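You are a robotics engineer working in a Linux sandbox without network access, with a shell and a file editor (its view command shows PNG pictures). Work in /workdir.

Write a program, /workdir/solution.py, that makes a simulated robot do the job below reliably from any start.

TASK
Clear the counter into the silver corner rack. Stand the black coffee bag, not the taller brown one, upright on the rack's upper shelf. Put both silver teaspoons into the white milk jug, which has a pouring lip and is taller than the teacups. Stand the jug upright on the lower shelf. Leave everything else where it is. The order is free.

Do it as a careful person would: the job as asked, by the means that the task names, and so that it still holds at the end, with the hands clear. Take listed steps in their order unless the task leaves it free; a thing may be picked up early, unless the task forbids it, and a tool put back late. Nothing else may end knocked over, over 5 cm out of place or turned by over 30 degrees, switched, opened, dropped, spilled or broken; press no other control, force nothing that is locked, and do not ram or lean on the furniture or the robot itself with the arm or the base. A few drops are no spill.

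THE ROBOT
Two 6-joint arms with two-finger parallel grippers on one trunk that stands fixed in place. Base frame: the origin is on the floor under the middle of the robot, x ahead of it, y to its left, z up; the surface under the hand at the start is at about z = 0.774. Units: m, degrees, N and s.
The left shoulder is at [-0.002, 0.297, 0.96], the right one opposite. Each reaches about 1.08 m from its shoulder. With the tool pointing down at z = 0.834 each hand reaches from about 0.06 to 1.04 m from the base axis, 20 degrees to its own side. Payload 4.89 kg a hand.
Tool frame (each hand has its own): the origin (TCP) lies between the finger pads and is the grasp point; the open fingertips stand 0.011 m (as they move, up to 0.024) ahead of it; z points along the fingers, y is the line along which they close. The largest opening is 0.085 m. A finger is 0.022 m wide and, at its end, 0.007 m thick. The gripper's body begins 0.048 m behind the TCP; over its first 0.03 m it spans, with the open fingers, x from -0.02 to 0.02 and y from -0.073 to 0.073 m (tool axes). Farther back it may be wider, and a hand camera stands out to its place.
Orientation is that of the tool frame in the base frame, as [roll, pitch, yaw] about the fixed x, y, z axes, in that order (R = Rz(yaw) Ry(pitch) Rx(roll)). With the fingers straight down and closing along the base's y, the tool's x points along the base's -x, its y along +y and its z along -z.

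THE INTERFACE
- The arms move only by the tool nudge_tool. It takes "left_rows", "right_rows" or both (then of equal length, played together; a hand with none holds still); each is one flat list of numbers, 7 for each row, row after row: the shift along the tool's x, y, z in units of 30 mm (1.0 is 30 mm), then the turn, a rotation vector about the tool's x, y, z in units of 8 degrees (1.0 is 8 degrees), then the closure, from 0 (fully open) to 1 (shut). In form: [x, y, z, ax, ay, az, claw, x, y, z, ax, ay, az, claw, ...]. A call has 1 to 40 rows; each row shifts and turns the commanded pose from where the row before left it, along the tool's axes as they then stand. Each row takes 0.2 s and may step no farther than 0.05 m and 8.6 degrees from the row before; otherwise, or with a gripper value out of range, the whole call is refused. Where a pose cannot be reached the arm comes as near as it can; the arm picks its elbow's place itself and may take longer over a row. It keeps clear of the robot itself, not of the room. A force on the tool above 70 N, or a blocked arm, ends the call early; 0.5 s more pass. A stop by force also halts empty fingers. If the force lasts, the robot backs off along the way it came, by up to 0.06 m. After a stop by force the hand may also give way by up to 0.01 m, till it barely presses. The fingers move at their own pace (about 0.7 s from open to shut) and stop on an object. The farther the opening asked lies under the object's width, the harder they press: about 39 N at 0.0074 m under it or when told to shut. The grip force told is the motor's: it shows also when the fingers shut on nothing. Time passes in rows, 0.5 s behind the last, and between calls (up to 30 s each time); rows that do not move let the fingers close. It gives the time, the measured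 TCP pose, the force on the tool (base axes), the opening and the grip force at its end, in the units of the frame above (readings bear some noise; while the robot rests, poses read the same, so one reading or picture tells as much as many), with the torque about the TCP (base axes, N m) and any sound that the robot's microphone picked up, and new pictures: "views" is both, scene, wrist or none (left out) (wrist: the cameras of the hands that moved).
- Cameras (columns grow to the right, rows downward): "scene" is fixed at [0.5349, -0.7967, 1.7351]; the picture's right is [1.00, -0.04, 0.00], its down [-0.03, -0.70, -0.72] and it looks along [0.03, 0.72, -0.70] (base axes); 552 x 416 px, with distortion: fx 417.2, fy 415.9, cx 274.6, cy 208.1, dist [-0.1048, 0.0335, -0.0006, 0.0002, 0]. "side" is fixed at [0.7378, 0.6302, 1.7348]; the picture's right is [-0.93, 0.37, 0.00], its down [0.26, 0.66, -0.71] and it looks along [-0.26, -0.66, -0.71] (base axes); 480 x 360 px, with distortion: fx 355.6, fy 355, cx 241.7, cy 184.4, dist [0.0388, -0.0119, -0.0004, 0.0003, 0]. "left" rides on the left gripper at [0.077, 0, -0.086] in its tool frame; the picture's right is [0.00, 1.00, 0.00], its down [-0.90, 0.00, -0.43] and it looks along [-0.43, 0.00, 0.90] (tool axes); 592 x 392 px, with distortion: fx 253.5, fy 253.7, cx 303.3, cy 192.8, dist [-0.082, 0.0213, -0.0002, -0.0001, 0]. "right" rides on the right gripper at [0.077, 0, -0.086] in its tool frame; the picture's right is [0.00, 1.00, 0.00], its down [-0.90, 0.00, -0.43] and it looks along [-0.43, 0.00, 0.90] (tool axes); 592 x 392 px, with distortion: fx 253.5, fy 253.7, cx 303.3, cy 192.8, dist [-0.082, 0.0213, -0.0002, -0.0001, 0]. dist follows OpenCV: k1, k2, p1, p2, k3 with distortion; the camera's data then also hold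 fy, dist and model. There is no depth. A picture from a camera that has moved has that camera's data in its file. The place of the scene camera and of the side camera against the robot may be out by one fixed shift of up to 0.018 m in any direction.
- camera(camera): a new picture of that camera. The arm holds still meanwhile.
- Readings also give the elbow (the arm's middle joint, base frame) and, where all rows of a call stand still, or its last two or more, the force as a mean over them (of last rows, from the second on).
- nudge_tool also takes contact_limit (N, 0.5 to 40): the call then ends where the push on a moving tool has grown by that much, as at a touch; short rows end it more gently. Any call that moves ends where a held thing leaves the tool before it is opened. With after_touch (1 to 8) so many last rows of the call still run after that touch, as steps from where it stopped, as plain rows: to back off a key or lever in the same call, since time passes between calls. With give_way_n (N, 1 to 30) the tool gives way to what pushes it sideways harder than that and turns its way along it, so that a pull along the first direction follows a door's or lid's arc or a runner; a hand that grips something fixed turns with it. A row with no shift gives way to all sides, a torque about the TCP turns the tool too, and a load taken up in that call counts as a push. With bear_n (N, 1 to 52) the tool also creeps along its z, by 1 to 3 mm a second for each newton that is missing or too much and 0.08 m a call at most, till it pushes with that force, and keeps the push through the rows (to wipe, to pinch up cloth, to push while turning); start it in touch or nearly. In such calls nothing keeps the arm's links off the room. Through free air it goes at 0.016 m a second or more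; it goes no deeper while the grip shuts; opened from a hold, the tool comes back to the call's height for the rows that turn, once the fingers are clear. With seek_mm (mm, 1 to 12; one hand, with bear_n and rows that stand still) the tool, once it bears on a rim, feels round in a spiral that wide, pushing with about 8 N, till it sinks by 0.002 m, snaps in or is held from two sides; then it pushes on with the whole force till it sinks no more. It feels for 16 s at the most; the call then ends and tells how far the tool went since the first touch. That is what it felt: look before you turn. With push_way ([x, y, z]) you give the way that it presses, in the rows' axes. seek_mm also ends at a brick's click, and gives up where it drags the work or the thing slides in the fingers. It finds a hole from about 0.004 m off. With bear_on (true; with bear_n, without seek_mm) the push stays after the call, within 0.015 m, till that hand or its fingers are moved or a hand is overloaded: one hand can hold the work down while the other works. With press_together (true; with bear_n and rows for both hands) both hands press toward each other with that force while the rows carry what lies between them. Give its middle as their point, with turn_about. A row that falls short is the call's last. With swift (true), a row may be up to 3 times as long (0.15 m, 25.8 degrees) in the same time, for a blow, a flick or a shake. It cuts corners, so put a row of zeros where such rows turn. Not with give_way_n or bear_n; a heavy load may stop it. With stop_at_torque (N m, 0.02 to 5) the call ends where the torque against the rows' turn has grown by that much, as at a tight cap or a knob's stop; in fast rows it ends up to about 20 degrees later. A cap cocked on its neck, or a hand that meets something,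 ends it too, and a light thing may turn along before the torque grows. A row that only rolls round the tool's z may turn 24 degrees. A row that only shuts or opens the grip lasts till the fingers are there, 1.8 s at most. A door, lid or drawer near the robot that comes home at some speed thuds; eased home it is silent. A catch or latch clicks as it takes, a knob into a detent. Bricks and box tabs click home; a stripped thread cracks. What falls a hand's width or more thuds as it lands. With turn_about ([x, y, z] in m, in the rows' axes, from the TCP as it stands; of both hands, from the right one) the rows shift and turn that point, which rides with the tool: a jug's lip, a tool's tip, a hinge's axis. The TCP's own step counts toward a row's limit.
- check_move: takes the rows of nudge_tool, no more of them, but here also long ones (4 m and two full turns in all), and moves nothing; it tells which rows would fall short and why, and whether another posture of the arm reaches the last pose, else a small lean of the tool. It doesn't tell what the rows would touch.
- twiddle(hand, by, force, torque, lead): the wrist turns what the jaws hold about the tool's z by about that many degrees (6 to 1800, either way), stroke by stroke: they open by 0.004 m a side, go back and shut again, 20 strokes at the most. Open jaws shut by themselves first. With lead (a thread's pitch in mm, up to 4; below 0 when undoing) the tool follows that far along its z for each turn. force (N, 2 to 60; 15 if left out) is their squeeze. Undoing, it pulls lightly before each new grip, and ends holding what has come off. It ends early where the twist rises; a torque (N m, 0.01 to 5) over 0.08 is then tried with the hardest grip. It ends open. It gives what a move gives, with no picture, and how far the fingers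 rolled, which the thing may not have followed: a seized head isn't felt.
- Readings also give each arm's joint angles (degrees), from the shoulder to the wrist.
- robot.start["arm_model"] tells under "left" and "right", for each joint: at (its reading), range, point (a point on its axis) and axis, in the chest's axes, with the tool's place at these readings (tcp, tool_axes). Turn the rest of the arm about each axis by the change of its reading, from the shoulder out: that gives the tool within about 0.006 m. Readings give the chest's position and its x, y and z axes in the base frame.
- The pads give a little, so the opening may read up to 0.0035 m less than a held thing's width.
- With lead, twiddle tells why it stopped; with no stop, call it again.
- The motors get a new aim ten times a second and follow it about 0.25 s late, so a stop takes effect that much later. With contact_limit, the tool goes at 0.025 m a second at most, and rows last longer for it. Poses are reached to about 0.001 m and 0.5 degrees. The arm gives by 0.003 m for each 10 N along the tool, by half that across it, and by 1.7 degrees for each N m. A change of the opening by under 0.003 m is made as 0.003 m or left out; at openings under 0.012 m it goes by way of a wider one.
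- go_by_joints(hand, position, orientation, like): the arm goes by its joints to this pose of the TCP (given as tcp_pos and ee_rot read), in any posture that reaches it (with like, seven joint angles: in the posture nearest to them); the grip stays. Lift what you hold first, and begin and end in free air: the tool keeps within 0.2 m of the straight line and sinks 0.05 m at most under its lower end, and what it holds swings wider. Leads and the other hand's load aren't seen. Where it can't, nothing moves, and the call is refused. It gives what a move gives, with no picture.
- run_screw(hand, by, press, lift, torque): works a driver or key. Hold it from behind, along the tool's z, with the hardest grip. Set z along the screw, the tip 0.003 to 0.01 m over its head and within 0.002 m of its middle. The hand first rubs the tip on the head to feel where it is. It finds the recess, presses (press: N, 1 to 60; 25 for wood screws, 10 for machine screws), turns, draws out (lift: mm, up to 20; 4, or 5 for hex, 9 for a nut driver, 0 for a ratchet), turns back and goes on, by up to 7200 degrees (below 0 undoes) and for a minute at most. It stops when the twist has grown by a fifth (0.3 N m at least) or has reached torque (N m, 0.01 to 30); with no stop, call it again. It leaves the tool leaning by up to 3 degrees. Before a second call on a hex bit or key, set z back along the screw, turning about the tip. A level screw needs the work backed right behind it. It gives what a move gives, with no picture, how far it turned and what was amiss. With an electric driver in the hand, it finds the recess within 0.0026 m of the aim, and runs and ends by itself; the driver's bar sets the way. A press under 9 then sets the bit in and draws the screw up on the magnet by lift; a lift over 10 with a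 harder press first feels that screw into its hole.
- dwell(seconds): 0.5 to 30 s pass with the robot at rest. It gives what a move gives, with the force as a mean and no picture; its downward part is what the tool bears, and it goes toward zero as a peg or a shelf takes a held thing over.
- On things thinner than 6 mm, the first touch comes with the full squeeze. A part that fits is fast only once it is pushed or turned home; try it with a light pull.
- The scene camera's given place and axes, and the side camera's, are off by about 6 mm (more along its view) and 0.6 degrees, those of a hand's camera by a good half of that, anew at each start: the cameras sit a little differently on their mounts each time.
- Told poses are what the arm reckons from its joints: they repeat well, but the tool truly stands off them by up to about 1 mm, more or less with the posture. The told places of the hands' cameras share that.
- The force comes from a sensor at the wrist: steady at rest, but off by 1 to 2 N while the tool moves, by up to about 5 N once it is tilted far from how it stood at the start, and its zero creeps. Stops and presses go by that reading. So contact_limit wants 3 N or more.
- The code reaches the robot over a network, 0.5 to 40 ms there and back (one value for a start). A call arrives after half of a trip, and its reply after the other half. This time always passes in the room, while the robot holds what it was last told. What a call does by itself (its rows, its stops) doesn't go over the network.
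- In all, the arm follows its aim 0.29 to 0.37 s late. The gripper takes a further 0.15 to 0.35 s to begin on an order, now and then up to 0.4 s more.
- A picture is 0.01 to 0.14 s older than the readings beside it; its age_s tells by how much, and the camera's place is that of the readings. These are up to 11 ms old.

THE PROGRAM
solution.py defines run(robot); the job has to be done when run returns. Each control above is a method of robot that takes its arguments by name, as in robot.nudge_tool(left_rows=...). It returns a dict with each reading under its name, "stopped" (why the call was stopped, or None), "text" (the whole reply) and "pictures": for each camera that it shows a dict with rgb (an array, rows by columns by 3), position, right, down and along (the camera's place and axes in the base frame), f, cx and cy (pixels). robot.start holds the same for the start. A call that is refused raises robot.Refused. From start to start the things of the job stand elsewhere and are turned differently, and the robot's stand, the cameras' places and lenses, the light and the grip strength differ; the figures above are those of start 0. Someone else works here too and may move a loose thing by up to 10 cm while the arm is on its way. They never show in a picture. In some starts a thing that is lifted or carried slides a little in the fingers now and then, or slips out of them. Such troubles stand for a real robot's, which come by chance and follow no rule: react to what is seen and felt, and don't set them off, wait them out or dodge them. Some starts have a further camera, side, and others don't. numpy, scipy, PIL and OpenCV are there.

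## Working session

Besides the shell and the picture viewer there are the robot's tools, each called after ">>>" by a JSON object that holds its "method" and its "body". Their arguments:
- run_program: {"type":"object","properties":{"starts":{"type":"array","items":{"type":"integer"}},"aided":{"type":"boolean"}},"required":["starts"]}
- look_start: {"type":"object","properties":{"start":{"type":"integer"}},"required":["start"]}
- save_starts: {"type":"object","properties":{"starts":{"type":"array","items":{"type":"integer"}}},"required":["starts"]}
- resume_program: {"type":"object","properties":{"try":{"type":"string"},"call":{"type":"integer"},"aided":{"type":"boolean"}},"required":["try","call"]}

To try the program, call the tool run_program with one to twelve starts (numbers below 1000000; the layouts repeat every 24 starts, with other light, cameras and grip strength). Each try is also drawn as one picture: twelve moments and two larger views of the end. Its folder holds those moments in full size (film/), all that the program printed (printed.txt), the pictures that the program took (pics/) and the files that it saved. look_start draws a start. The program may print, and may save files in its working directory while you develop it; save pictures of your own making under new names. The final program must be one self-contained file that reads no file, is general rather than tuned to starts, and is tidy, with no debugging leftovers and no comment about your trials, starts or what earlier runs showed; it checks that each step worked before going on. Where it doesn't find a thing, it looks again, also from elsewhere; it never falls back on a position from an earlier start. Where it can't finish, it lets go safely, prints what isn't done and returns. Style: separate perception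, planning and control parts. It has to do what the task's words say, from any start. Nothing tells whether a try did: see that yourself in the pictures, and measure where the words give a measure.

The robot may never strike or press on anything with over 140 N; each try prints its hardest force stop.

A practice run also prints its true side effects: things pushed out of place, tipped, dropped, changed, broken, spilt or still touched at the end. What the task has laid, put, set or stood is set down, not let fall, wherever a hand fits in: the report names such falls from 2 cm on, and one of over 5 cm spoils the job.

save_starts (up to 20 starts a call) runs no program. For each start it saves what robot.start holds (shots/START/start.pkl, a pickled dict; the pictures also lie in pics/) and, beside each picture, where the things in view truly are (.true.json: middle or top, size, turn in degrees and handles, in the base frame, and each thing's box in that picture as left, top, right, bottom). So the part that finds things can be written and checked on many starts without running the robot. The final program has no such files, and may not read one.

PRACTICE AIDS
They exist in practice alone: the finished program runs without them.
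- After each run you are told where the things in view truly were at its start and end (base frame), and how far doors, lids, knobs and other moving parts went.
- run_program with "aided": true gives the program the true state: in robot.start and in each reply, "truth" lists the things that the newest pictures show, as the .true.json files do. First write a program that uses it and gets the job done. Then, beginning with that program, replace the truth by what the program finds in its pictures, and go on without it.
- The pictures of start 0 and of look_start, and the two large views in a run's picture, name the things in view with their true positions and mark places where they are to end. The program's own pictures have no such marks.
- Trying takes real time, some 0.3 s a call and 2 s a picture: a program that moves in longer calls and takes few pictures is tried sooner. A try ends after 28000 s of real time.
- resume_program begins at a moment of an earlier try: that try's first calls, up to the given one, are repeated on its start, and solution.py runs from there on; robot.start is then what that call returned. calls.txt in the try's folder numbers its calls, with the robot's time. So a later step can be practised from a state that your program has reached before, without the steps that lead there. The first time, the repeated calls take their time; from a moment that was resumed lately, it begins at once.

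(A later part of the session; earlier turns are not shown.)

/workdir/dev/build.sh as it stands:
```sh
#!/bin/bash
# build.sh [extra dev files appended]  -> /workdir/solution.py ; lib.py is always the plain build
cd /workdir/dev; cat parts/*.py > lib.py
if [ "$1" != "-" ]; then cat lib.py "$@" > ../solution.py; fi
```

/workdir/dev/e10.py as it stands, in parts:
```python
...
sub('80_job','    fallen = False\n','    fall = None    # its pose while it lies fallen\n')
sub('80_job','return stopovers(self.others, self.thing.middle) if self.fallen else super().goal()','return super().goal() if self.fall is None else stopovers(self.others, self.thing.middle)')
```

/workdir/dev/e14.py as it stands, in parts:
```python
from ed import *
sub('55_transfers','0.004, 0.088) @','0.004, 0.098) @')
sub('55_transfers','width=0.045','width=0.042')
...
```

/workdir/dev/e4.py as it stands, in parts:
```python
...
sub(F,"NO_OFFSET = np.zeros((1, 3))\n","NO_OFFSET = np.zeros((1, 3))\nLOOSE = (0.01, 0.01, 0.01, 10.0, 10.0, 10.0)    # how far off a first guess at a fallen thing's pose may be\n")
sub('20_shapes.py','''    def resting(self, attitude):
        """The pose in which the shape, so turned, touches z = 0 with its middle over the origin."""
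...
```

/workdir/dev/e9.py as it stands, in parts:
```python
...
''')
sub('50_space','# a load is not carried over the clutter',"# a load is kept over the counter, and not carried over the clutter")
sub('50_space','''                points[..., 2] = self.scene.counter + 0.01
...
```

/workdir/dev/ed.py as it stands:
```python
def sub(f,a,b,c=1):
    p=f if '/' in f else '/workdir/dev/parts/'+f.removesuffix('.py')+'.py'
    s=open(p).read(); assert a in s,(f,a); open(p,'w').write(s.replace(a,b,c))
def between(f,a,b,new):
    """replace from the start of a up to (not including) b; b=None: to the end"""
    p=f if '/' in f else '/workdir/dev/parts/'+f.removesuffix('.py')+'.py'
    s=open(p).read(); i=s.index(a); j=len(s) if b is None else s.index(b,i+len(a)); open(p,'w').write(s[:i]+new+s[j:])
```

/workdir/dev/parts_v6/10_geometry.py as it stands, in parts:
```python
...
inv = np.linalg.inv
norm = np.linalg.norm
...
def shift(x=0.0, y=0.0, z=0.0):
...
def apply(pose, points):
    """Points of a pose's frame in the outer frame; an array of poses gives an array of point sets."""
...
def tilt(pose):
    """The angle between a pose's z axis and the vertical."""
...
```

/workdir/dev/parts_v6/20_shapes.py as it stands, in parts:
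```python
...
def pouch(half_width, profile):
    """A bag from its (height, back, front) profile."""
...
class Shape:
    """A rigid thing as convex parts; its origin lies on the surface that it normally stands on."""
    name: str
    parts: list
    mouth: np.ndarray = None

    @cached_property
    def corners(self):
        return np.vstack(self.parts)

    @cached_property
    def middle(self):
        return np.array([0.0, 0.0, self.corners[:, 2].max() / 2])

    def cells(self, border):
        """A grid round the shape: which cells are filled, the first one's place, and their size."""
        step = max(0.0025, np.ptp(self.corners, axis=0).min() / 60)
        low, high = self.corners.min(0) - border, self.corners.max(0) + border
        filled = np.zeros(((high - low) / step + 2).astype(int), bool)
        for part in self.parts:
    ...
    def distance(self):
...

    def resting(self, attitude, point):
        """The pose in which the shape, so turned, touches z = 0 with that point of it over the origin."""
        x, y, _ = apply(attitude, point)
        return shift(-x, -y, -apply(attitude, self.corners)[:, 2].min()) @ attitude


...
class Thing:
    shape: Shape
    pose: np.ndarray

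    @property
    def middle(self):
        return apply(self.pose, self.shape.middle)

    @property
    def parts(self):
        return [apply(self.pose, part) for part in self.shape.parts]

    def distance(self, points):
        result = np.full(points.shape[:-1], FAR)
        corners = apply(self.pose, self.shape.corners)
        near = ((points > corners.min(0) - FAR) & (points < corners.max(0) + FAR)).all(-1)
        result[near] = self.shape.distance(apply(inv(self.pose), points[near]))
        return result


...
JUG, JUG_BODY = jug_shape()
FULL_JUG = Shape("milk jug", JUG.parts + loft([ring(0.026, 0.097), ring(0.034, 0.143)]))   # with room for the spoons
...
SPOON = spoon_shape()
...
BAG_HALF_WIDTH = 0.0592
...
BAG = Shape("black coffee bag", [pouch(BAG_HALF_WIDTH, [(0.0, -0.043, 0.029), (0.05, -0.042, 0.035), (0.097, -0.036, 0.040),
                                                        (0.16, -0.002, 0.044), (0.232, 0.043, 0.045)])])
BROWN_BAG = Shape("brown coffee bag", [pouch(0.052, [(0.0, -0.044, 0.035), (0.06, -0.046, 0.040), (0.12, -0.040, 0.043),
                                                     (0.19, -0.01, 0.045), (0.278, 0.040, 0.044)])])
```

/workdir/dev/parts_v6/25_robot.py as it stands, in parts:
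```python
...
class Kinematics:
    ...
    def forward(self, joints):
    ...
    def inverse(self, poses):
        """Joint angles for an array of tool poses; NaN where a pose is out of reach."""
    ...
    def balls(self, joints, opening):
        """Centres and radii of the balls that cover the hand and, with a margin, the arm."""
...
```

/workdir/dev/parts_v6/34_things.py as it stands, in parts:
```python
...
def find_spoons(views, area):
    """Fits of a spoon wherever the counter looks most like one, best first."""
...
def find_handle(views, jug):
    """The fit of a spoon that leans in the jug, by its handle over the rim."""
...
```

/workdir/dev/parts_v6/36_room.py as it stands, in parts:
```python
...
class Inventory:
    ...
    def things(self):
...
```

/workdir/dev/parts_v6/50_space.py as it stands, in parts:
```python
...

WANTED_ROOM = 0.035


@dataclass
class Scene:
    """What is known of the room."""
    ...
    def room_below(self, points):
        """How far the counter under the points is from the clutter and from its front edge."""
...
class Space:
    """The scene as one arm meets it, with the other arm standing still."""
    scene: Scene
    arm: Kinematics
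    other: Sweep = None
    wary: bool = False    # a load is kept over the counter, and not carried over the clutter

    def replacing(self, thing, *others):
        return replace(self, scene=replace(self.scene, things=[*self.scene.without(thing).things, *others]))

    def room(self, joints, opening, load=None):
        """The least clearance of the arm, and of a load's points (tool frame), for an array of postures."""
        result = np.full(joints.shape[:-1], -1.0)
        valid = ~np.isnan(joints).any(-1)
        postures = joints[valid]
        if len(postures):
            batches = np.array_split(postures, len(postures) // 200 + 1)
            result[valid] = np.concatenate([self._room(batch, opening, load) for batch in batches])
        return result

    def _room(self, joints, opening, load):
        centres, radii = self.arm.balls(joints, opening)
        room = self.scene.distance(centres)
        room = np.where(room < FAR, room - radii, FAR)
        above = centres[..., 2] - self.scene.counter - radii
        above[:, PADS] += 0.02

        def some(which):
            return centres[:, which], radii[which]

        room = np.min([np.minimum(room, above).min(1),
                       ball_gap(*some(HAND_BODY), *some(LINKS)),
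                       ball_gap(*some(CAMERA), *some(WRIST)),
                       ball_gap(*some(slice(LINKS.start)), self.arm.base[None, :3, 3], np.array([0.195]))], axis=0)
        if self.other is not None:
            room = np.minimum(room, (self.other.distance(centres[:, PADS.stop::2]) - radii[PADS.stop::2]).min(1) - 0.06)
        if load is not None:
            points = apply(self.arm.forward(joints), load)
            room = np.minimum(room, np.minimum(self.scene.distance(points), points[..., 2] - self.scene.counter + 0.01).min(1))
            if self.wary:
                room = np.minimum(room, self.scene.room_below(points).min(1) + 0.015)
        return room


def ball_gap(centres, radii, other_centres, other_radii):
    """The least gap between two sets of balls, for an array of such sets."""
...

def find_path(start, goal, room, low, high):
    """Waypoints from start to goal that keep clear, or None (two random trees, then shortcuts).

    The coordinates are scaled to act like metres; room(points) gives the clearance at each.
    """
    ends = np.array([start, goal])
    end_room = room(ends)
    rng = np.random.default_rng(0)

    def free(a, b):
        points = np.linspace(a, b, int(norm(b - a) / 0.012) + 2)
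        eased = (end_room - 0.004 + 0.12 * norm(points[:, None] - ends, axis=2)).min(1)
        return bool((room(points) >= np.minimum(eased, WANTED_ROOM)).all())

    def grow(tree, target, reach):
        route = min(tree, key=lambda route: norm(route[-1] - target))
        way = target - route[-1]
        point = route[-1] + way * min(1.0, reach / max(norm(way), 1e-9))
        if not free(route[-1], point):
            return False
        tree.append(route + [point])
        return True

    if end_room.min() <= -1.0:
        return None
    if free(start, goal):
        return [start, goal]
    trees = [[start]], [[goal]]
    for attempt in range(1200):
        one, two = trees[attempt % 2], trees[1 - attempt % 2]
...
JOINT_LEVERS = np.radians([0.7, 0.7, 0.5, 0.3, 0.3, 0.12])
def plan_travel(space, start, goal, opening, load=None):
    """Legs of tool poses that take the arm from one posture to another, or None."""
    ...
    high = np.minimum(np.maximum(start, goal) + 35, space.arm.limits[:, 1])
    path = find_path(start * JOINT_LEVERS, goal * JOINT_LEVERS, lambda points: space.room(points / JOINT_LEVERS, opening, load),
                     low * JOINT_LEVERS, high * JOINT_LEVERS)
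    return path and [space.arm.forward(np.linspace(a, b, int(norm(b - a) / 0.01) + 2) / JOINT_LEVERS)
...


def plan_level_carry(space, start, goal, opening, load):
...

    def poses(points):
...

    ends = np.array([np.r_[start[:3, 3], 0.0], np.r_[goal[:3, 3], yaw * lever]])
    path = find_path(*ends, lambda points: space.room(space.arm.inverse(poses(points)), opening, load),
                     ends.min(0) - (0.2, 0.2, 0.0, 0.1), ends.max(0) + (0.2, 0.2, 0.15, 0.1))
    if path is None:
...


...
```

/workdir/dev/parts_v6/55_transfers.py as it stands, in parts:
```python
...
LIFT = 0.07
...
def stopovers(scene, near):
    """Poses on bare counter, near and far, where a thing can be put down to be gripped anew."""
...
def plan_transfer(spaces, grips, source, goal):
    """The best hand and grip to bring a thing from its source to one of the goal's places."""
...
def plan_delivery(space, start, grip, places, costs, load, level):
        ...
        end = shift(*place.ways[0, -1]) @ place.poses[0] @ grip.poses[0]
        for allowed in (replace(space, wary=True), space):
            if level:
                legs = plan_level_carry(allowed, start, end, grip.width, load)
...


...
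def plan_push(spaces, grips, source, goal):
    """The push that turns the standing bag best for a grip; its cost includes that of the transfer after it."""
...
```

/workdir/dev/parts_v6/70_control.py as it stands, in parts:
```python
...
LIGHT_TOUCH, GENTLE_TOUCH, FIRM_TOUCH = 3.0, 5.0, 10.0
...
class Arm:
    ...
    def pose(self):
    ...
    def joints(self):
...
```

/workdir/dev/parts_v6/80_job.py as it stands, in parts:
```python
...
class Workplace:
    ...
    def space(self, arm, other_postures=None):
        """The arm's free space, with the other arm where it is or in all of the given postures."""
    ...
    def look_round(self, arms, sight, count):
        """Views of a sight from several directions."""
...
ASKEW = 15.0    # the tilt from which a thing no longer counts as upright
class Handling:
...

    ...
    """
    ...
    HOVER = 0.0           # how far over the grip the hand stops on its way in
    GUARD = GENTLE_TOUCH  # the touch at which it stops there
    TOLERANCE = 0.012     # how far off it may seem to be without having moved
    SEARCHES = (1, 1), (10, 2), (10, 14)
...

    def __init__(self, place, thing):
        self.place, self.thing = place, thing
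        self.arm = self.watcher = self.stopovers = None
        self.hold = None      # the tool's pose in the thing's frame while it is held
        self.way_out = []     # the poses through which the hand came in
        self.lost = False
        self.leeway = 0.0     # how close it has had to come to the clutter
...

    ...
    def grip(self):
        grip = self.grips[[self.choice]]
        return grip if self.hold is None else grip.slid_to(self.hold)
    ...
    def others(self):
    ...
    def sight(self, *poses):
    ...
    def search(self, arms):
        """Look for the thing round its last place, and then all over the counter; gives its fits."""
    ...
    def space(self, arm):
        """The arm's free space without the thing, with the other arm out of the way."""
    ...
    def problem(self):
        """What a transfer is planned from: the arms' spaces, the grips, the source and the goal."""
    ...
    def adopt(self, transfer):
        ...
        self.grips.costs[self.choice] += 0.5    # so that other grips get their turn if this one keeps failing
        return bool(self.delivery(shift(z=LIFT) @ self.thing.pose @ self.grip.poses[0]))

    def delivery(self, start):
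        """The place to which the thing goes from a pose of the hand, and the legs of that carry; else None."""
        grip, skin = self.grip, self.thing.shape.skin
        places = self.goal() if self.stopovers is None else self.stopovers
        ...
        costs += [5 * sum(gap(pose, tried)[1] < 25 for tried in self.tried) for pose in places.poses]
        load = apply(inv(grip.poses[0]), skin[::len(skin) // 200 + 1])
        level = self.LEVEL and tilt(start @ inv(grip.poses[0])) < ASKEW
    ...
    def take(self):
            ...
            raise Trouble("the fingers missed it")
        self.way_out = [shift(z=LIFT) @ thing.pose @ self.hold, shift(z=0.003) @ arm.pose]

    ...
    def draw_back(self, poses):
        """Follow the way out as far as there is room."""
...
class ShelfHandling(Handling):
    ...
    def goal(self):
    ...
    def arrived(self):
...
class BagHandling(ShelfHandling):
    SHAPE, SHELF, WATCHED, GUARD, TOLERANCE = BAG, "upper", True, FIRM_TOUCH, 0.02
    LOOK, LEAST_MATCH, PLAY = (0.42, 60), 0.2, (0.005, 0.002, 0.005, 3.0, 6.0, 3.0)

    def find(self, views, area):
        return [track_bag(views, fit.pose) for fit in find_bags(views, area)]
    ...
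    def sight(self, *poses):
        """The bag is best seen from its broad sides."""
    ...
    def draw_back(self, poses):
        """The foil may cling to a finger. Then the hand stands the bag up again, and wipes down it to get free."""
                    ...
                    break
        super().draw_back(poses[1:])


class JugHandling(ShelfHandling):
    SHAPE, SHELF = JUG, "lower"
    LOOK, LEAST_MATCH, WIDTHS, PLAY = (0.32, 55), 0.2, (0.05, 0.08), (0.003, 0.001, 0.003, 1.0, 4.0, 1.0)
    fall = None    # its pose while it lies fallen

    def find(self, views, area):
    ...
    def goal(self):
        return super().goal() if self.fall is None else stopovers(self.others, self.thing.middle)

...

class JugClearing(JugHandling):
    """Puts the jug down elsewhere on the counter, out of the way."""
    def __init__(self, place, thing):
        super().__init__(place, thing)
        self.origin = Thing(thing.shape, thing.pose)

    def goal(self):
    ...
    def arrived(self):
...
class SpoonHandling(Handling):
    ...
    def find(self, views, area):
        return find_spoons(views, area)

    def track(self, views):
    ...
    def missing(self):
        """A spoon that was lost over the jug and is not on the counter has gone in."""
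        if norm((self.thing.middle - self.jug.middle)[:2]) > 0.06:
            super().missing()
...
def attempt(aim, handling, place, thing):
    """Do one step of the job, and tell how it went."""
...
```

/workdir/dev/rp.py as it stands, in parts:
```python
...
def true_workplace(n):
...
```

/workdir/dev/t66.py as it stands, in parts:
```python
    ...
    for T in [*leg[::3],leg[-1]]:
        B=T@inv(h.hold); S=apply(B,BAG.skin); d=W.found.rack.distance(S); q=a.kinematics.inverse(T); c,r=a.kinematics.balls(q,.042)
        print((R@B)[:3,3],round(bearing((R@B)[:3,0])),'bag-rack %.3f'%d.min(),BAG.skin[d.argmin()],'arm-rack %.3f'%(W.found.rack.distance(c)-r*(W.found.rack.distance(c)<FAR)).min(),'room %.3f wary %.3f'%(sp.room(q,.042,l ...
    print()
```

```bash
cd /workdir/dev; export OMP_NUM_THREADS=1; cat > e15.py <<'E'
from ed import *
sub('20_shapes','BROWN_BAG = ','''# The room that it may take up in the hand, where it leans forward and sags.
HANGING_BAG = Shape(BAG.name, [pouch(BAG_HALF_WIDTH, [(-0.02, -0.043, 0.033), (0.097, -0.036, 0.044), (0.236, 0.043, 0.072)])])
BROWN_BAG = ''')
between('50_space','    wary: bool','    def replacing','''    wary: bool = False       # a load is kept over the counter, and not carried over the clutter
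    shyness: float = 0.12    # the clearance that a path gains for each metre from its ends

''')
between('50_space','    def room(self, joints, opening, load=None):','        centres, radii = self.arm.balls(joints, opening)','''    def rooms(self, joints, opening, load):
        """For a row of postures, the arm's clearance and the several ones of a load's points (tool frame)."""
        scene, rooms = self.scene, [self.room(joints, opening)[:, None]]
        if load is not None:
            points = apply(self.arm.forward(np.nan_to_num(joints)), load)
            rooms += [replace(scene, wall=None).distance(points), Scene(wall=scene.wall).distance(points),
                      points[..., 2] - scene.counter + 0.01]
            if self.wary:
                rooms.append(scene.room_below(points) + 0.015)
        return np.stack([room.min(1) for room in rooms], axis=1)

    def room(self, joints, opening):
        """The least clearance of the arm, for an array of postures."""
        result = np.full(joints.shape[:-1], -1.0)
        valid = ~np.isnan(joints).any(-1)
        postures = joints[valid]
        if len(postures):
            result[valid] = np.concatenate([self._room(batch, opening) for batch in np.array_split(postures, len(postures) // 200 + 1)])
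        return result

    def _room(self, joints, opening):
''')
between('50_space','''        if load is not None:
            points = apply(self.arm.forward(joints), load)''','''        return room


def ball_gap''','')
sub('50_space','def find_path(start, goal, room, low, high):','def find_path(start, goal, rooms, shyness, low, high):')
sub('50_space','room(points) gives the clearance at each.','rooms(points) gives the clearances at each.')
sub('50_space','end_room = room(ends)','end_rooms = rooms(ends)')
sub('50_space','''        eased = (end_room - 0.004 + 0.12 * norm(points[:, None] - ends, axis=2)).min(1)
        return bool((room(points) >=''','''        eased = (end_rooms - 0.004 + shyness * norm(points[:, None] - ends, axis=2, keepdims=True)).min(1)
        return bool((rooms(points) >=''')
sub('50_space','if end_room.min()','if end_rooms.min()')
sub('50_space','''space.room(points / JOINT_LEVERS, opening, load),
                     low''','''space.rooms(points / JOINT_LEVERS, opening, load),
                     space.shyness, low''')
sub('50_space','''space.room(space.arm.inverse(poses(points)), opening, load),
                     ends''','''space.rooms(space.arm.inverse(poses(points)), opening, load),
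                     space.shyness, ends''')
sub('55_transfers','for allowed in (replace(space, wary=True), space):\n','for shyness, wary in itertools.product((0.45, space.shyness), (True, False)):\n            allowed = replace(space, shyness=shyness, wary=wary)\n')
J='80_job'
sub(J,"    GUARD = GENTLE_TOUCH  #","    GUARD = GENTLE_TOUCH  #")
sub(J,"    TOLERANCE = 0.012 ","    RISE = LIFT           # how far it is lifted straight up\n    TOLERANCE = 0.012 ")
sub(J,'self.delivery(shift(z=LIFT)','self.delivery(shift(z=self.RISE)')
sub(J,'self.way_out = [shift(z=LIFT)','self.way_out = [shift(z=self.RISE)')
sub(J,'grip, skin = self.grip, self.thing.shape.skin','grip, skin = self.grip, self.bulk.skin')
sub(J,'''    @property
    def free_arms''','''    @property
    def bulk(self):
        """The shape that needs room while the thing is carried."""
        return self.thing.shape

    @property
    def free_arms''')
sub(J,'''SHAPE, SHELF, WATCHED, GUARD, TOLERANCE = BAG, "upper", True, FIRM_TOUCH, 0.02
''','''SHAPE, SHELF, WATCHED, GUARD, RISE, TOLERANCE = BAG, "upper", True, FIRM_TOUCH, 0.025, 0.02
''')
sub(J,'''3.0, 6.0, 3.0)
''','''3.0, 6.0, 3.0)
    bulk = HANGING_BAG
''')
sub(J,'''        super().draw_back(poses[1:])
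''','''        super().draw_back(poses[1:])

    def inspect(self):
        """One look does not place it well enough for a new grip."""
        super().inspect()
        self.lost = not self.arrived()
''')
sub(J,'''    fall = None    # its pose while it lies fallen
''','''
    def __init__(self, place, thing):
        super().__init__(place, thing)
        self.fallen = False
        self.spill = thing.middle    # where spoons may lie that have come out of it
''')
between(J,'''        return super().goal() if self.fall is None''','''class JugClearing''','''        return stopovers(self.others, self.thing.middle) if self.fallen else super().goal()

    def choose_grip(self):
        """A jug that has fallen over is stood up on the counter. It goes on only when no spoon is left lying about."""
        self.fallen = tilt(self.thing.pose) > ASKEW
        if self.fallen:
            self.spill = apply(self.thing.pose, JUG.mouth).mean(0)
        elif self.spill is not None:
            self.refill()
            self.spill = None
            return False
        return super().choose_grip()

    def refill(self):
        """Put back the spoons that lie about."""
        place, in_jug = self.place, self.place.found.in_jug
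        for _ in range(3):
            spoon = SpoonHandling(place, Thing(SPOON, shift(*self.spill)))
            fits = spoon.search(self.free_arms)
            if not fits:
                break
            handle = find_handle(place.look_round(self.free_arms, spoon.sight(), 2), self.thing.pose)
            in_jug[:] = [inv(self.thing.pose) @ handle.pose] if handle.match > 0.3 else []
            spoon.thing.pose, self.lost = fits[0].pose, True
            place.scene.things.append(spoon.thing)
            attempt("a stray teaspoon back in the jug", SpoonHandling, place, spoon.thing)


''')
sub(J,'''        self.origin = Thing(thing.shape, thing.pose)
''','''        self.origin, self.spill = Thing(thing.shape, thing.pose), None
''')
sub(J,'''        return find_spoons(views, area)
''','''        """The edges of other things gleam too, so a fit beside one has to be a good one."""
        return [fit for fit in find_spoons(views, area)
                if fit.match > 0.72 or self.others.distance(apply(fit.pose, SPOON.skin)).mean() > 0.025]
''')
sub(J,'[:2]) > 0.06:','[:2]) > 0.1:')
E
python e15.py; ./build.sh -; cat > t67.py <<'E'
from rp import *
import sys
np.set_printoptions(precision=3,suppress=True,linewidth=200)
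fp=lib.find_path; C=[]
def g(s,e,r,sh,*a):
    t=time.time(); p=fp(s,e,r,sh,*a); C.append(f"{sh}/{r(np.array([s])).shape[1]}:{p and len(p)-1}({time.time()-t:.0f}s)"); return p
lib.find_path=g
for n in map(int,sys.argv[1:]):
    W=true_workplace(n); h=BagHandling(W,W.found.bag); P=h.problem(); t=plan_transfer(*P); C.clear(); out=f'{n}'
    if t.cost>6:
        p=plan_push(*P)
        if p.cost+3<t.cost: h.thing.pose=p.result; t=plan_transfer(*h.problem()); out+='p'
    h.arm,h.choice=W.arms[t.hand],t.grip; d=h.delivery(shift(z=h.RISE)@h.thing.pose@h.grip.poses[0])
    if d:
        T=np.concatenate(d[1])@inv(h.grip.poses[0]); r=W.found.rack.distance(apply(T,HANGING_BAG.skin)).min(1)
        out+=f' len {len(T)} rack {np.round(r[:12:3]*1e3)} min {r[12:].min()*1e3:.0f}'; h.thing.pose=d[0].poses[0]
    out+=f' {" ".join(C)}'; W.found.jug.shape=JUG
    for H,th in [(SpoonHandling,s) for s in W.found.spoons]+[(JugHandling,W.found.jug)]:
        C.clear(); h=H(W,th); h.spill=None
        if H is JugHandling: th.shape=FULL_JUG
        h.choose_grip(); out+=' | '+" ".join(C); W.scene.things.remove(th)
    print(out,flush=True)
E
python t67.py $(seq 0 2 23) > /tmp/a.txt & python t67.py $(seq 1 2 23) > /tmp/b.txt; wait; cat /tmp/a.txt /tmp/b.txt | sort -n
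```

```text
0 len 76 rack [80. 80. 80. 80.] min 35 0.45/5:3(1s) | 0.45/5:3(0s) | 0.45/5:1(0s) | 0.45/5:None(4s) 0.45/4:1(0s)
1p len 71 rack [48. 48. 50. 59.] min 31 0.45/5:4(0s) | 0.45/5:2(0s) | 0.45/5:1(0s) | 0.45/5:None(4s) 0.45/4:1(0s)
2p len 79 rack [80. 80. 80. 80.] min 33 0.45/5:4(1s) | 0.45/5:2(0s) | 0.45/5:2(0s) | 0.45/5:None(4s) 0.45/4:1(0s)
3 len 69 rack [80. 80. 76. 78.] min 31 0.45/5:None(5s) 0.45/4:None(5s) 0.12/5:None(4s) 0.12/4:None(5s) 0.45/5:3(0s) | 0.45/5:2(0s) | 0.45/5:3(2s) | 0.45/5:None(3s) 0.45/4:1(0s)
4 len 71 rack [55. 55. 55. 65.] min 31 0.45/5:3(0s) | 0.45/5:2(0s) | 0.45/5:1(0s) | 0.45/5:None(4s) 0.45/4:1(0s)
5p len 69 rack [66. 64. 68. 72.] min 31 0.45/5:3(0s) | 0.45/5:2(0s) | 0.45/5:3(0s) | 0.45/5:None(4s) 0.45/4:1(0s)
6 len 70 rack [80. 80. 80. 79.] min 28 0.45/5:4(0s) | 0.45/5:3(0s) | 0.45/5:2(0s) | 0.45/5:None(3s) 0.45/4:1(0s)
7 len 73 rack [64. 61. 57. 59.] min 31 0.45/5:3(0s) | 0.45/5:3(0s) | 0.45/5:2(0s) | 0.45/5:None(3s) 0.45/4:1(0s)
8p len 76 rack [66. 66. 65. 66.] min 31 0.45/5:4(1s) | 0.45/5:2(0s) | 0.45/5:3(0s) | 0.45/5:None(4s) 0.45/4:1(0s)
9p len 69 rack [18. 33. 43. 60.] min 35 0.45/5:4(0s) | 0.45/5:2(0s) | 0.45/5:2(0s) | 0.45/5:1(0s)
10 len 67 rack [38. 35. 40. 45.] min 28 0.45/5:3(0s) | 0.45/5:2(0s) | 0.45/5:1(0s) | 0.45/5:None(3s) 0.45/4:1(0s)
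11 len 74 rack [18. 31. 44. 58.] min 36 0.45/5:3(1s) | 0.45/5:2(0s) | 0.45/5:3(0s) | 0.45/5:None(3s) 0.45/4:1(0s)
12 len 77 rack [33. 35. 39. 48.] min 31 0.45/5:3(0s) | 0.45/5:3(0s) | 0.45/5:2(0s) | 0.45/5:None(3s) 0.45/4:1(0s)
13p len 74 rack [ 0.  0.  4. 22.] min 26 0.45/5:None(4s) 0.45/4:None(4s) 0.12/5:5(4s) | 0.45/5:2(0s) | 0.45/5:2(0s) | 0.45/5:None(3s) 0.45/4:1(0s)
14 len 91 rack [51. 57. 63. 80.] min 31 0.45/5:4(1s) | 0.45/5:2(0s) | 0.45/5:3(0s) | 0.45/5:None(3s) 0.45/4:1(0s)
15 len 67 rack [80. 80. 80. 80.] min 31 0.45/5:3(0s) | 0.45/5:2(0s) | 0.45/5:2(0s) | 0.45/5:None(3s) 0.45/4:1(0s)
16 len 70 rack [ 9. 18. 27. 31.] min 32 0.45/5:None(4s) 0.45/4:None(4s) 0.12/5:5(1s) | 0.45/5:2(0s) | 0.45/5:3(0s) | 0.45/5:None(3s) 0.45/4:1(0s)
17 len 67 rack [80. 80. 80. 80.] min 31 0.45/5:3(0s) | 0.45/5:3(0s) | 0.45/5:2(0s) | 0.45/5:None(3s) 0.45/4:None(4s) 0.12/5:None(3s) 0.12/4:None(4s) 0.45/5:None(3s) 0.45/4:None(3s) 0.12/5:None(3s) 0.12/4:None(3s) 0.45/5:None(3s) 0.45/4:None(4s) 0.12/5:None(4s) 0.12/4:None(4s)
18 len 69 rack [44. 42. 39. 44.] min 34 0.45/5:3(0s) | 0.45/5:2(0s) | 0.45/5:3(0s) | 0.45/5:None(4s) 0.45/4:1(0s)
19 len 81 rack [ 6. 16. 26. 35.] min 34 0.45/5:4(1s) | 0.45/5:1(0s) | 0.45/5:2(0s) | 0.45/5:None(3s) 0.45/4:1(0s)
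20 len 72 rack [80. 80. 79. 74.] min 31 0.45/5:4(0s) | 0.45/5:3(0s) | 0.45/5:3(0s) | 0.45/5:None(3s) 0.45/4:1(0s)
21p len 65 rack [80. 80. 80. 80.] min 31 0.45/5:3(1s) | 0.45/5:2(0s) | 0.45/5:1(0s) | 0.45/5:1(0s)
22 len 73 rack [55. 51. 48. 50.] min 29 0.45/5:4(1s) | 0.45/5:4(0s) | 0.45/5:1(0s) | 0.45/5:None(3s) 0.45/4:1(0s)
23 len 66 rack [80. 80. 80. 80.] min 31 0.45/5:3(1s) | 0.45/5:2(0s) | 0.45/5:3(0s) | 0.45/5:1(0s)
```

```bash
cd /workdir/dev; export OMP_NUM_THREADS=1; cat > e16.py <<'E'
from ed import *
S='50_space'
sub(S,'WANTED_ROOM = 0.035\n','WANTED_ROOM = 0.035\nEASING = 0.12    # the clearance that a path has to gain for each metre from a tight end\n')
between(S,'    wary: bool','    def replacing','''    wary: bool = False         # a load is kept over the counter, and not carried over the clutter
    shyness: float = EASING    # how fast a load draws away from the things beside it

''')
between(S,'''            rooms += [replace(scene, wall=None)''','''        return np.stack([room.min(1)''','''            if self.wary:
                rooms.append(scene.room_below(points) + 0.015)
            rooms += [points[..., 2] - scene.counter + 0.01, Scene(wall=scene.wall).distance(points),
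                      replace(scene, wall=None).distance(points)]
''')
sub(S,'rooms(points) gives the clearances at each.','rooms(points) gives the clearances at each, of which the last eases by shyness.')
sub(S,'''    end_rooms = rooms(ends)
''','''    end_rooms = rooms(ends)
    easings = np.r_[np.full(end_rooms.shape[1] - 1, EASING), shyness]
''')
sub(S,'0.004 + shyness *','0.004 + easings *')
sub('55_transfers','(0.45, space.shyness)','(0.45, EASING)')
E
python e16.py; ./build.sh -; python t67.py 0 2 10 12 16 18 20 22 > /tmp/a.txt & python t67.py 1 9 11 13 17 19 > /tmp/b.txt; wait; cat /tmp/a.txt /tmp/b.txt | sort -n; sed -i 's/shift(z=LIFT)/shift(z=h.RISE)/; s/,.room %.3f wary.*/)/; s/S=apply(B,BAG.skin)/S=apply(B,HANGING_BAG.skin)/; s/,BAG.skin\[d.argmin/,HANGING_BAG.skin[d.argmin/' t66.py; python t66.py 46_181 21
```

```text
0 len 70 rack [80. 80. 80. 80.] min 35 0.45/5:3(1s) | 0.45/5:3(0s) | 0.45/5:1(0s) | 0.45/5:3(0s)
1p len 74 rack [48. 44. 42. 46.] min 31 0.45/5:3(0s) | 0.45/5:2(0s) | 0.45/5:1(0s) | 0.45/5:None(3s) 0.45/4:1(0s)
2p len 77 rack [80. 80. 80. 80.] min 34 0.45/5:3(1s) | 0.45/5:2(0s) | 0.45/5:2(0s) | 0.45/5:2(0s)
9p len 74 rack [18. 33. 45. 51.] min 33 0.45/5:4(1s) | 0.45/5:2(0s) | 0.45/5:2(0s) | 0.45/5:1(0s)
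10 len 67 rack [38. 33. 36. 37.] min 28 0.45/5:4(0s) | 0.45/5:2(0s) | 0.45/5:1(0s) | 0.45/5:None(3s) 0.45/4:1(0s)
11 len 73 rack [18. 33. 37. 38.] min 29 0.45/5:5(1s) | 0.45/5:2(0s) | 0.45/5:3(1s) | 0.45/5:None(3s) 0.45/4:1(0s)
12 len 69 rack [33. 33. 34. 35.] min 32 0.45/5:4(1s) | 0.45/5:2(0s) | 0.45/5:2(0s) | 0.45/5:None(3s) 0.45/4:1(0s)
13p len 74 rack [ 0.  0.  4. 22.] min 26 0.45/5:None(4s) 0.45/4:None(4s) 0.12/5:5(4s) | 0.45/5:2(0s) | 0.45/5:2(0s) | 0.45/5:None(4s) 0.45/4:1(0s)
16 len 81 rack [ 9. 24. 46. 54.] min 35 0.45/5:3(1s) | 0.45/5:2(0s) | 0.45/5:3(0s) | 0.45/5:None(3s) 0.45/4:1(0s)
17 len 75 rack [80. 80. 80. 80.] min 31 0.45/5:3(1s) | 0.45/5:3(0s) | 0.45/5:2(0s) | 0.45/5:None(4s) 0.45/4:None(4s) 0.12/5:None(3s) 0.12/4:None(4s) 0.45/5:None(4s) 0.45/4:None(4s) 0.12/5:None(3s) 0.12/4:None(4s) 0.45/5:None(4s) 0.45/4:None(4s) 0.12/5:None(4s) 0.12/4:None(5s)
18 len 71 rack [44. 42. 39. 43.] min 30 0.45/5:3(1s) | 0.45/5:1(0s) | 0.45/5:2(0s) | 0.45/5:2(0s)
19 len 72 rack [ 6. 18. 32. 31.] min 34 0.45/5:4(0s) | 0.45/5:1(0s) | 0.45/5:2(0s) | 0.45/5:None(4s) 0.45/4:1(0s)
20 len 72 rack [80. 80. 79. 74.] min 31 0.45/5:4(1s) | 0.45/5:3(0s) | 0.45/5:2(0s) | 0.45/5:None(4s) 0.45/4:1(0s)
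22 len 69 rack [55. 52. 50. 51.] min 28 0.45/5:3(1s) | 0.45/5:3(0s) | 0.45/5:1(0s) | 0.45/5:None(3s) 0.45/4:1(0s)
[ 0.885 -0.048  1.038] 5
[ 0.064 -0.219  0.025] 40 bag-rack 0.000 [0.031 0.067 0.235] arm-rack 0.080
[ 0.061 -0.244  0.025] 41 bag-rack 0.000 [0.059 0.072 0.236] arm-rack 0.080
[ 0.061 -0.244  0.025] 41 bag-rack 0.000 [0.059 0.072 0.236] arm-rack 0.080

[ 0.061 -0.244  0.025] 41 bag-rack 0.000 [0.059 0.072 0.236] arm-rack 0.080
[ 0.045 -0.257  0.045] 41 bag-rack 0.016 [0.059 0.072 0.236] arm-rack 0.080
[ 0.029 -0.269  0.065] 41 bag-rack 0.032 [0.059 0.072 0.236] arm-rack 0.080
[ 0.013 -0.282  0.084] 41 bag-rack 0.050 [0.059 0.072 0.236] arm-rack 0.080
[-0.003 -0.295  0.104] 41 bag-rack 0.068 [0.056 0.067 0.195] arm-rack 0.080
[-0.019 -0.308  0.124] 41 bag-rack 0.080 [-0.059 -0.043 -0.02 ] arm-rack 0.080
[-0.034 -0.321  0.144] 41 bag-rack 0.080 [-0.059 -0.043 -0.02 ] arm-rack 0.080
[-0.034 -0.321  0.144] 41 bag-rack 0.080 [-0.059 -0.043 -0.02 ] arm-rack 0.080

[-0.034 -0.321  0.144] 41 bag-rack 0.080 [-0.059 -0.043 -0.02 ] arm-rack 0.080
[-0.032 -0.309  0.171] 42 bag-rack 0.080 [-0.059 -0.043 -0.02 ] arm-rack 0.080
[-0.03  -0.298  0.198] 43 bag-rack 0.080 [-0.059 -0.043 -0.02 ] arm-rack 0.080
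[-0.028 -0.287  0.224] 44 bag-rack 0.077 [0.056 0.047 0.068] arm-rack 0.080
[-0.026 -0.276  0.251] 44 bag-rack 0.070 [0.056 0.045 0.055] arm-rack 0.080
[-0.024 -0.265  0.278] 45 bag-rack 0.062 [ 0.059  0.033 -0.02 ] arm-rack 0.080
[-0.022 -0.253  0.305] 46 bag-rack 0.054 [ 0.059  0.033 -0.02 ] arm-rack 0.080
[-0.019 -0.242  0.331] 47 bag-rack 0.041 [ 0.059  0.033 -0.02 ] arm-rack 0.080
[-0.017 -0.231  0.358] 47 bag-rack 0.042 [ 0.059  0.033 -0.02 ] arm-rack 0.080
[-0.015 -0.22   0.385] 48 bag-rack 0.060 [ 0.059  0.033 -0.02 ] arm-rack 0.080
[-0.013 -0.208  0.412] 49 bag-rack 0.080 [-0.059 -0.043 -0.02 ] arm-rack 0.080
[-0.013 -0.208  0.412] 49 bag-rack 0.080 [-0.059 -0.043 -0.02 ] arm-rack 0.080

[-0.013 -0.208  0.412] 49 bag-rack 0.080 [-0.059 -0.043 -0.02 ] arm-rack 0.080
[-0.011 -0.18   0.403] 50 bag-rack 0.079 [ 0.043  0.02  -0.02 ] arm-rack 0.080
[-0.009 -0.151  0.395] 52 bag-rack 0.070 [ 0.018  0.02  -0.02 ] arm-rack 0.080
[-0.008 -0.123  0.386] 53 bag-rack 0.061 [-0.004 -0.005 -0.02 ] arm-rack 0.080
[-0.006 -0.095  0.378] 55 bag-rack 0.053 [-0.029 -0.018 -0.02 ] arm-rack 0.080
[-0.004 -0.066  0.369] 56 bag-rack 0.044 [-0.052 -0.043 -0.02 ] arm-rack 0.080
[-0.002 -0.038  0.361] 58 bag-rack 0.037 [-0.059  0.033 -0.02 ] arm-rack 0.080
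[-0.001 -0.009  0.352] 59 bag-rack 0.043 [-0.059  0.033 -0.02 ] arm-rack 0.080
[ 0.   -0.    0.35] 60 bag-rack 0.035 [ 0.059  0.033 -0.02 ] arm-rack 0.080

[ 0.   -0.    0.35] 60 bag-rack 0.035 [ 0.059  0.033 -0.02 ] arm-rack 0.080
[-0.    -0.     0.349] 60 bag-rack 0.035 [ 0.059  0.033 -0.02 ] arm-rack 0.080
```

```bash
cd /workdir/dev; export OMP_NUM_THREADS=1; cat > e17.py <<'E'
from ed import *
sub('55_transfers','itertools.product((0.45, EASING), (True, False))','((0.45, True), (0.25, True), (0.25, False), (EASING, False))')
sub('20_shapes','(0.236, 0.043, 0.072)','(0.232, 0.043, 0.072)')
sub('80_job','FIRM_TOUCH, 0.025, 0.02','FIRM_TOUCH, 0.018, 0.02')
E
python e17.py; ./build.sh -; python t67.py 13 16 19 11 > /tmp/a.txt & python t66.py 46_181 21 | head -12; wait; cat /tmp/a.txt; ./build.sh; python lint.py; ./build.sh tracing.py
```

```text
[ 0.885 -0.048  1.038] 5
[ 0.064 -0.219  0.018] 40 bag-rack 0.000 [ 0.056  0.035 -0.005] arm-rack 0.073
[ 0.045 -0.234  0.033] 43 bag-rack 0.000 [0.059 0.072 0.232] arm-rack 0.080
[ 0.026 -0.248  0.047] 45 bag-rack 0.014 [0.059 0.072 0.232] arm-rack 0.080
[ 0.007 -0.263  0.062] 48 bag-rack 0.038 [0.059 0.072 0.232] arm-rack 0.080
[-0.012 -0.278  0.076] 50 bag-rack 0.058 [0.059 0.072 0.232] arm-rack 0.080
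[-0.031 -0.293  0.091] 53 bag-rack 0.080 [-0.059 -0.043 -0.02 ] arm-rack 0.080
[-0.031 -0.293  0.091] 53 bag-rack 0.080 [-0.059 -0.043 -0.02 ] arm-rack 0.080

[-0.031 -0.293  0.091] 53 bag-rack 0.080 [-0.059 -0.043 -0.02 ] arm-rack 0.080
[-0.03  -0.286  0.12 ] 52 bag-rack 0.080 [-0.059 -0.043 -0.02 ] arm-rack 0.080
[-0.03  -0.279  0.148] 52 bag-rack 0.076 [0.056 0.062 0.163] arm-rack 0.080
13p len 84 rack [ 9.  4.  4. 12.] min 25 0.45/5:5(1s) | 0.45/5:2(0s) | 0.45/5:2(0s) | 0.45/5:None(4s) 0.25/5:None(5s) 0.25/4:1(0s)
16 len 69 rack [16. 18. 35. 37.] min 34 0.45/5:4(1s) | 0.45/5:2(0s) | 0.45/5:3(0s) | 0.45/5:None(4s) 0.25/5:None(4s) 0.25/4:1(0s)
19 len 90 rack [14. 19. 18. 26.] min 32 0.45/5:4(1s) | 0.45/5:1(0s) | 0.45/5:2(0s) | 0.45/5:None(4s) 0.25/5:None(4s) 0.25/4:1(0s)
11 len 72 rack [23. 27. 33. 42.] min 33 0.45/5:4(1s) | 0.45/5:2(0s) | 0.45/5:3(0s) | 0.45/5:None(3s) 0.25/5:None(3s) 0.25/4:1(0s)
unused local surface_under x
unused local surface_under y
undefined []
longest 136 2524
[]
```

```bash
cd /workdir/dev; export OMP_NUM_THREADS=1; cat > e18.py <<'E'
from ed import *
sub('20_shapes','''    def resting(''','''    @cached_property
    def few_points(self):
        """Enough of the surface and of the corners to keep it clear of things."""
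        return np.vstack([points[::len(points) // count + 1] for points, count in ((self.skin, 200), (self.corners, 30))])

    def resting(''')
sub('80_job','grip, skin = self.grip, self.bulk.skin','grip = self.grip')
sub('80_job','skin[::len(skin) // 200 + 1]','self.bulk.few_points')
E
python e18.py; ./build.sh tracing.py; python t66.py 46_181 21 | head -8
```

```text
[ 0.885 -0.048  1.038] 4
[ 0.064 -0.219  0.018] 40 bag-rack 0.000 [ 0.056  0.035 -0.005] arm-rack 0.073
[ 0.053 -0.244  0.023] 38 bag-rack 0.009 [0.059 0.072 0.232] arm-rack 0.080
[ 0.043 -0.268  0.029] 35 bag-rack 0.026 [0.059 0.072 0.232] arm-rack 0.080
[ 0.04  -0.277  0.03 ] 35 bag-rack 0.036 [0.059 0.072 0.232] arm-rack 0.080

[ 0.04  -0.277  0.03 ] 35 bag-rack 0.036 [0.059 0.072 0.232] arm-rack 0.080
[ 0.037 -0.278  0.06 ] 36 bag-rack 0.037 [0.059 0.072 0.232] arm-rack 0.080
```

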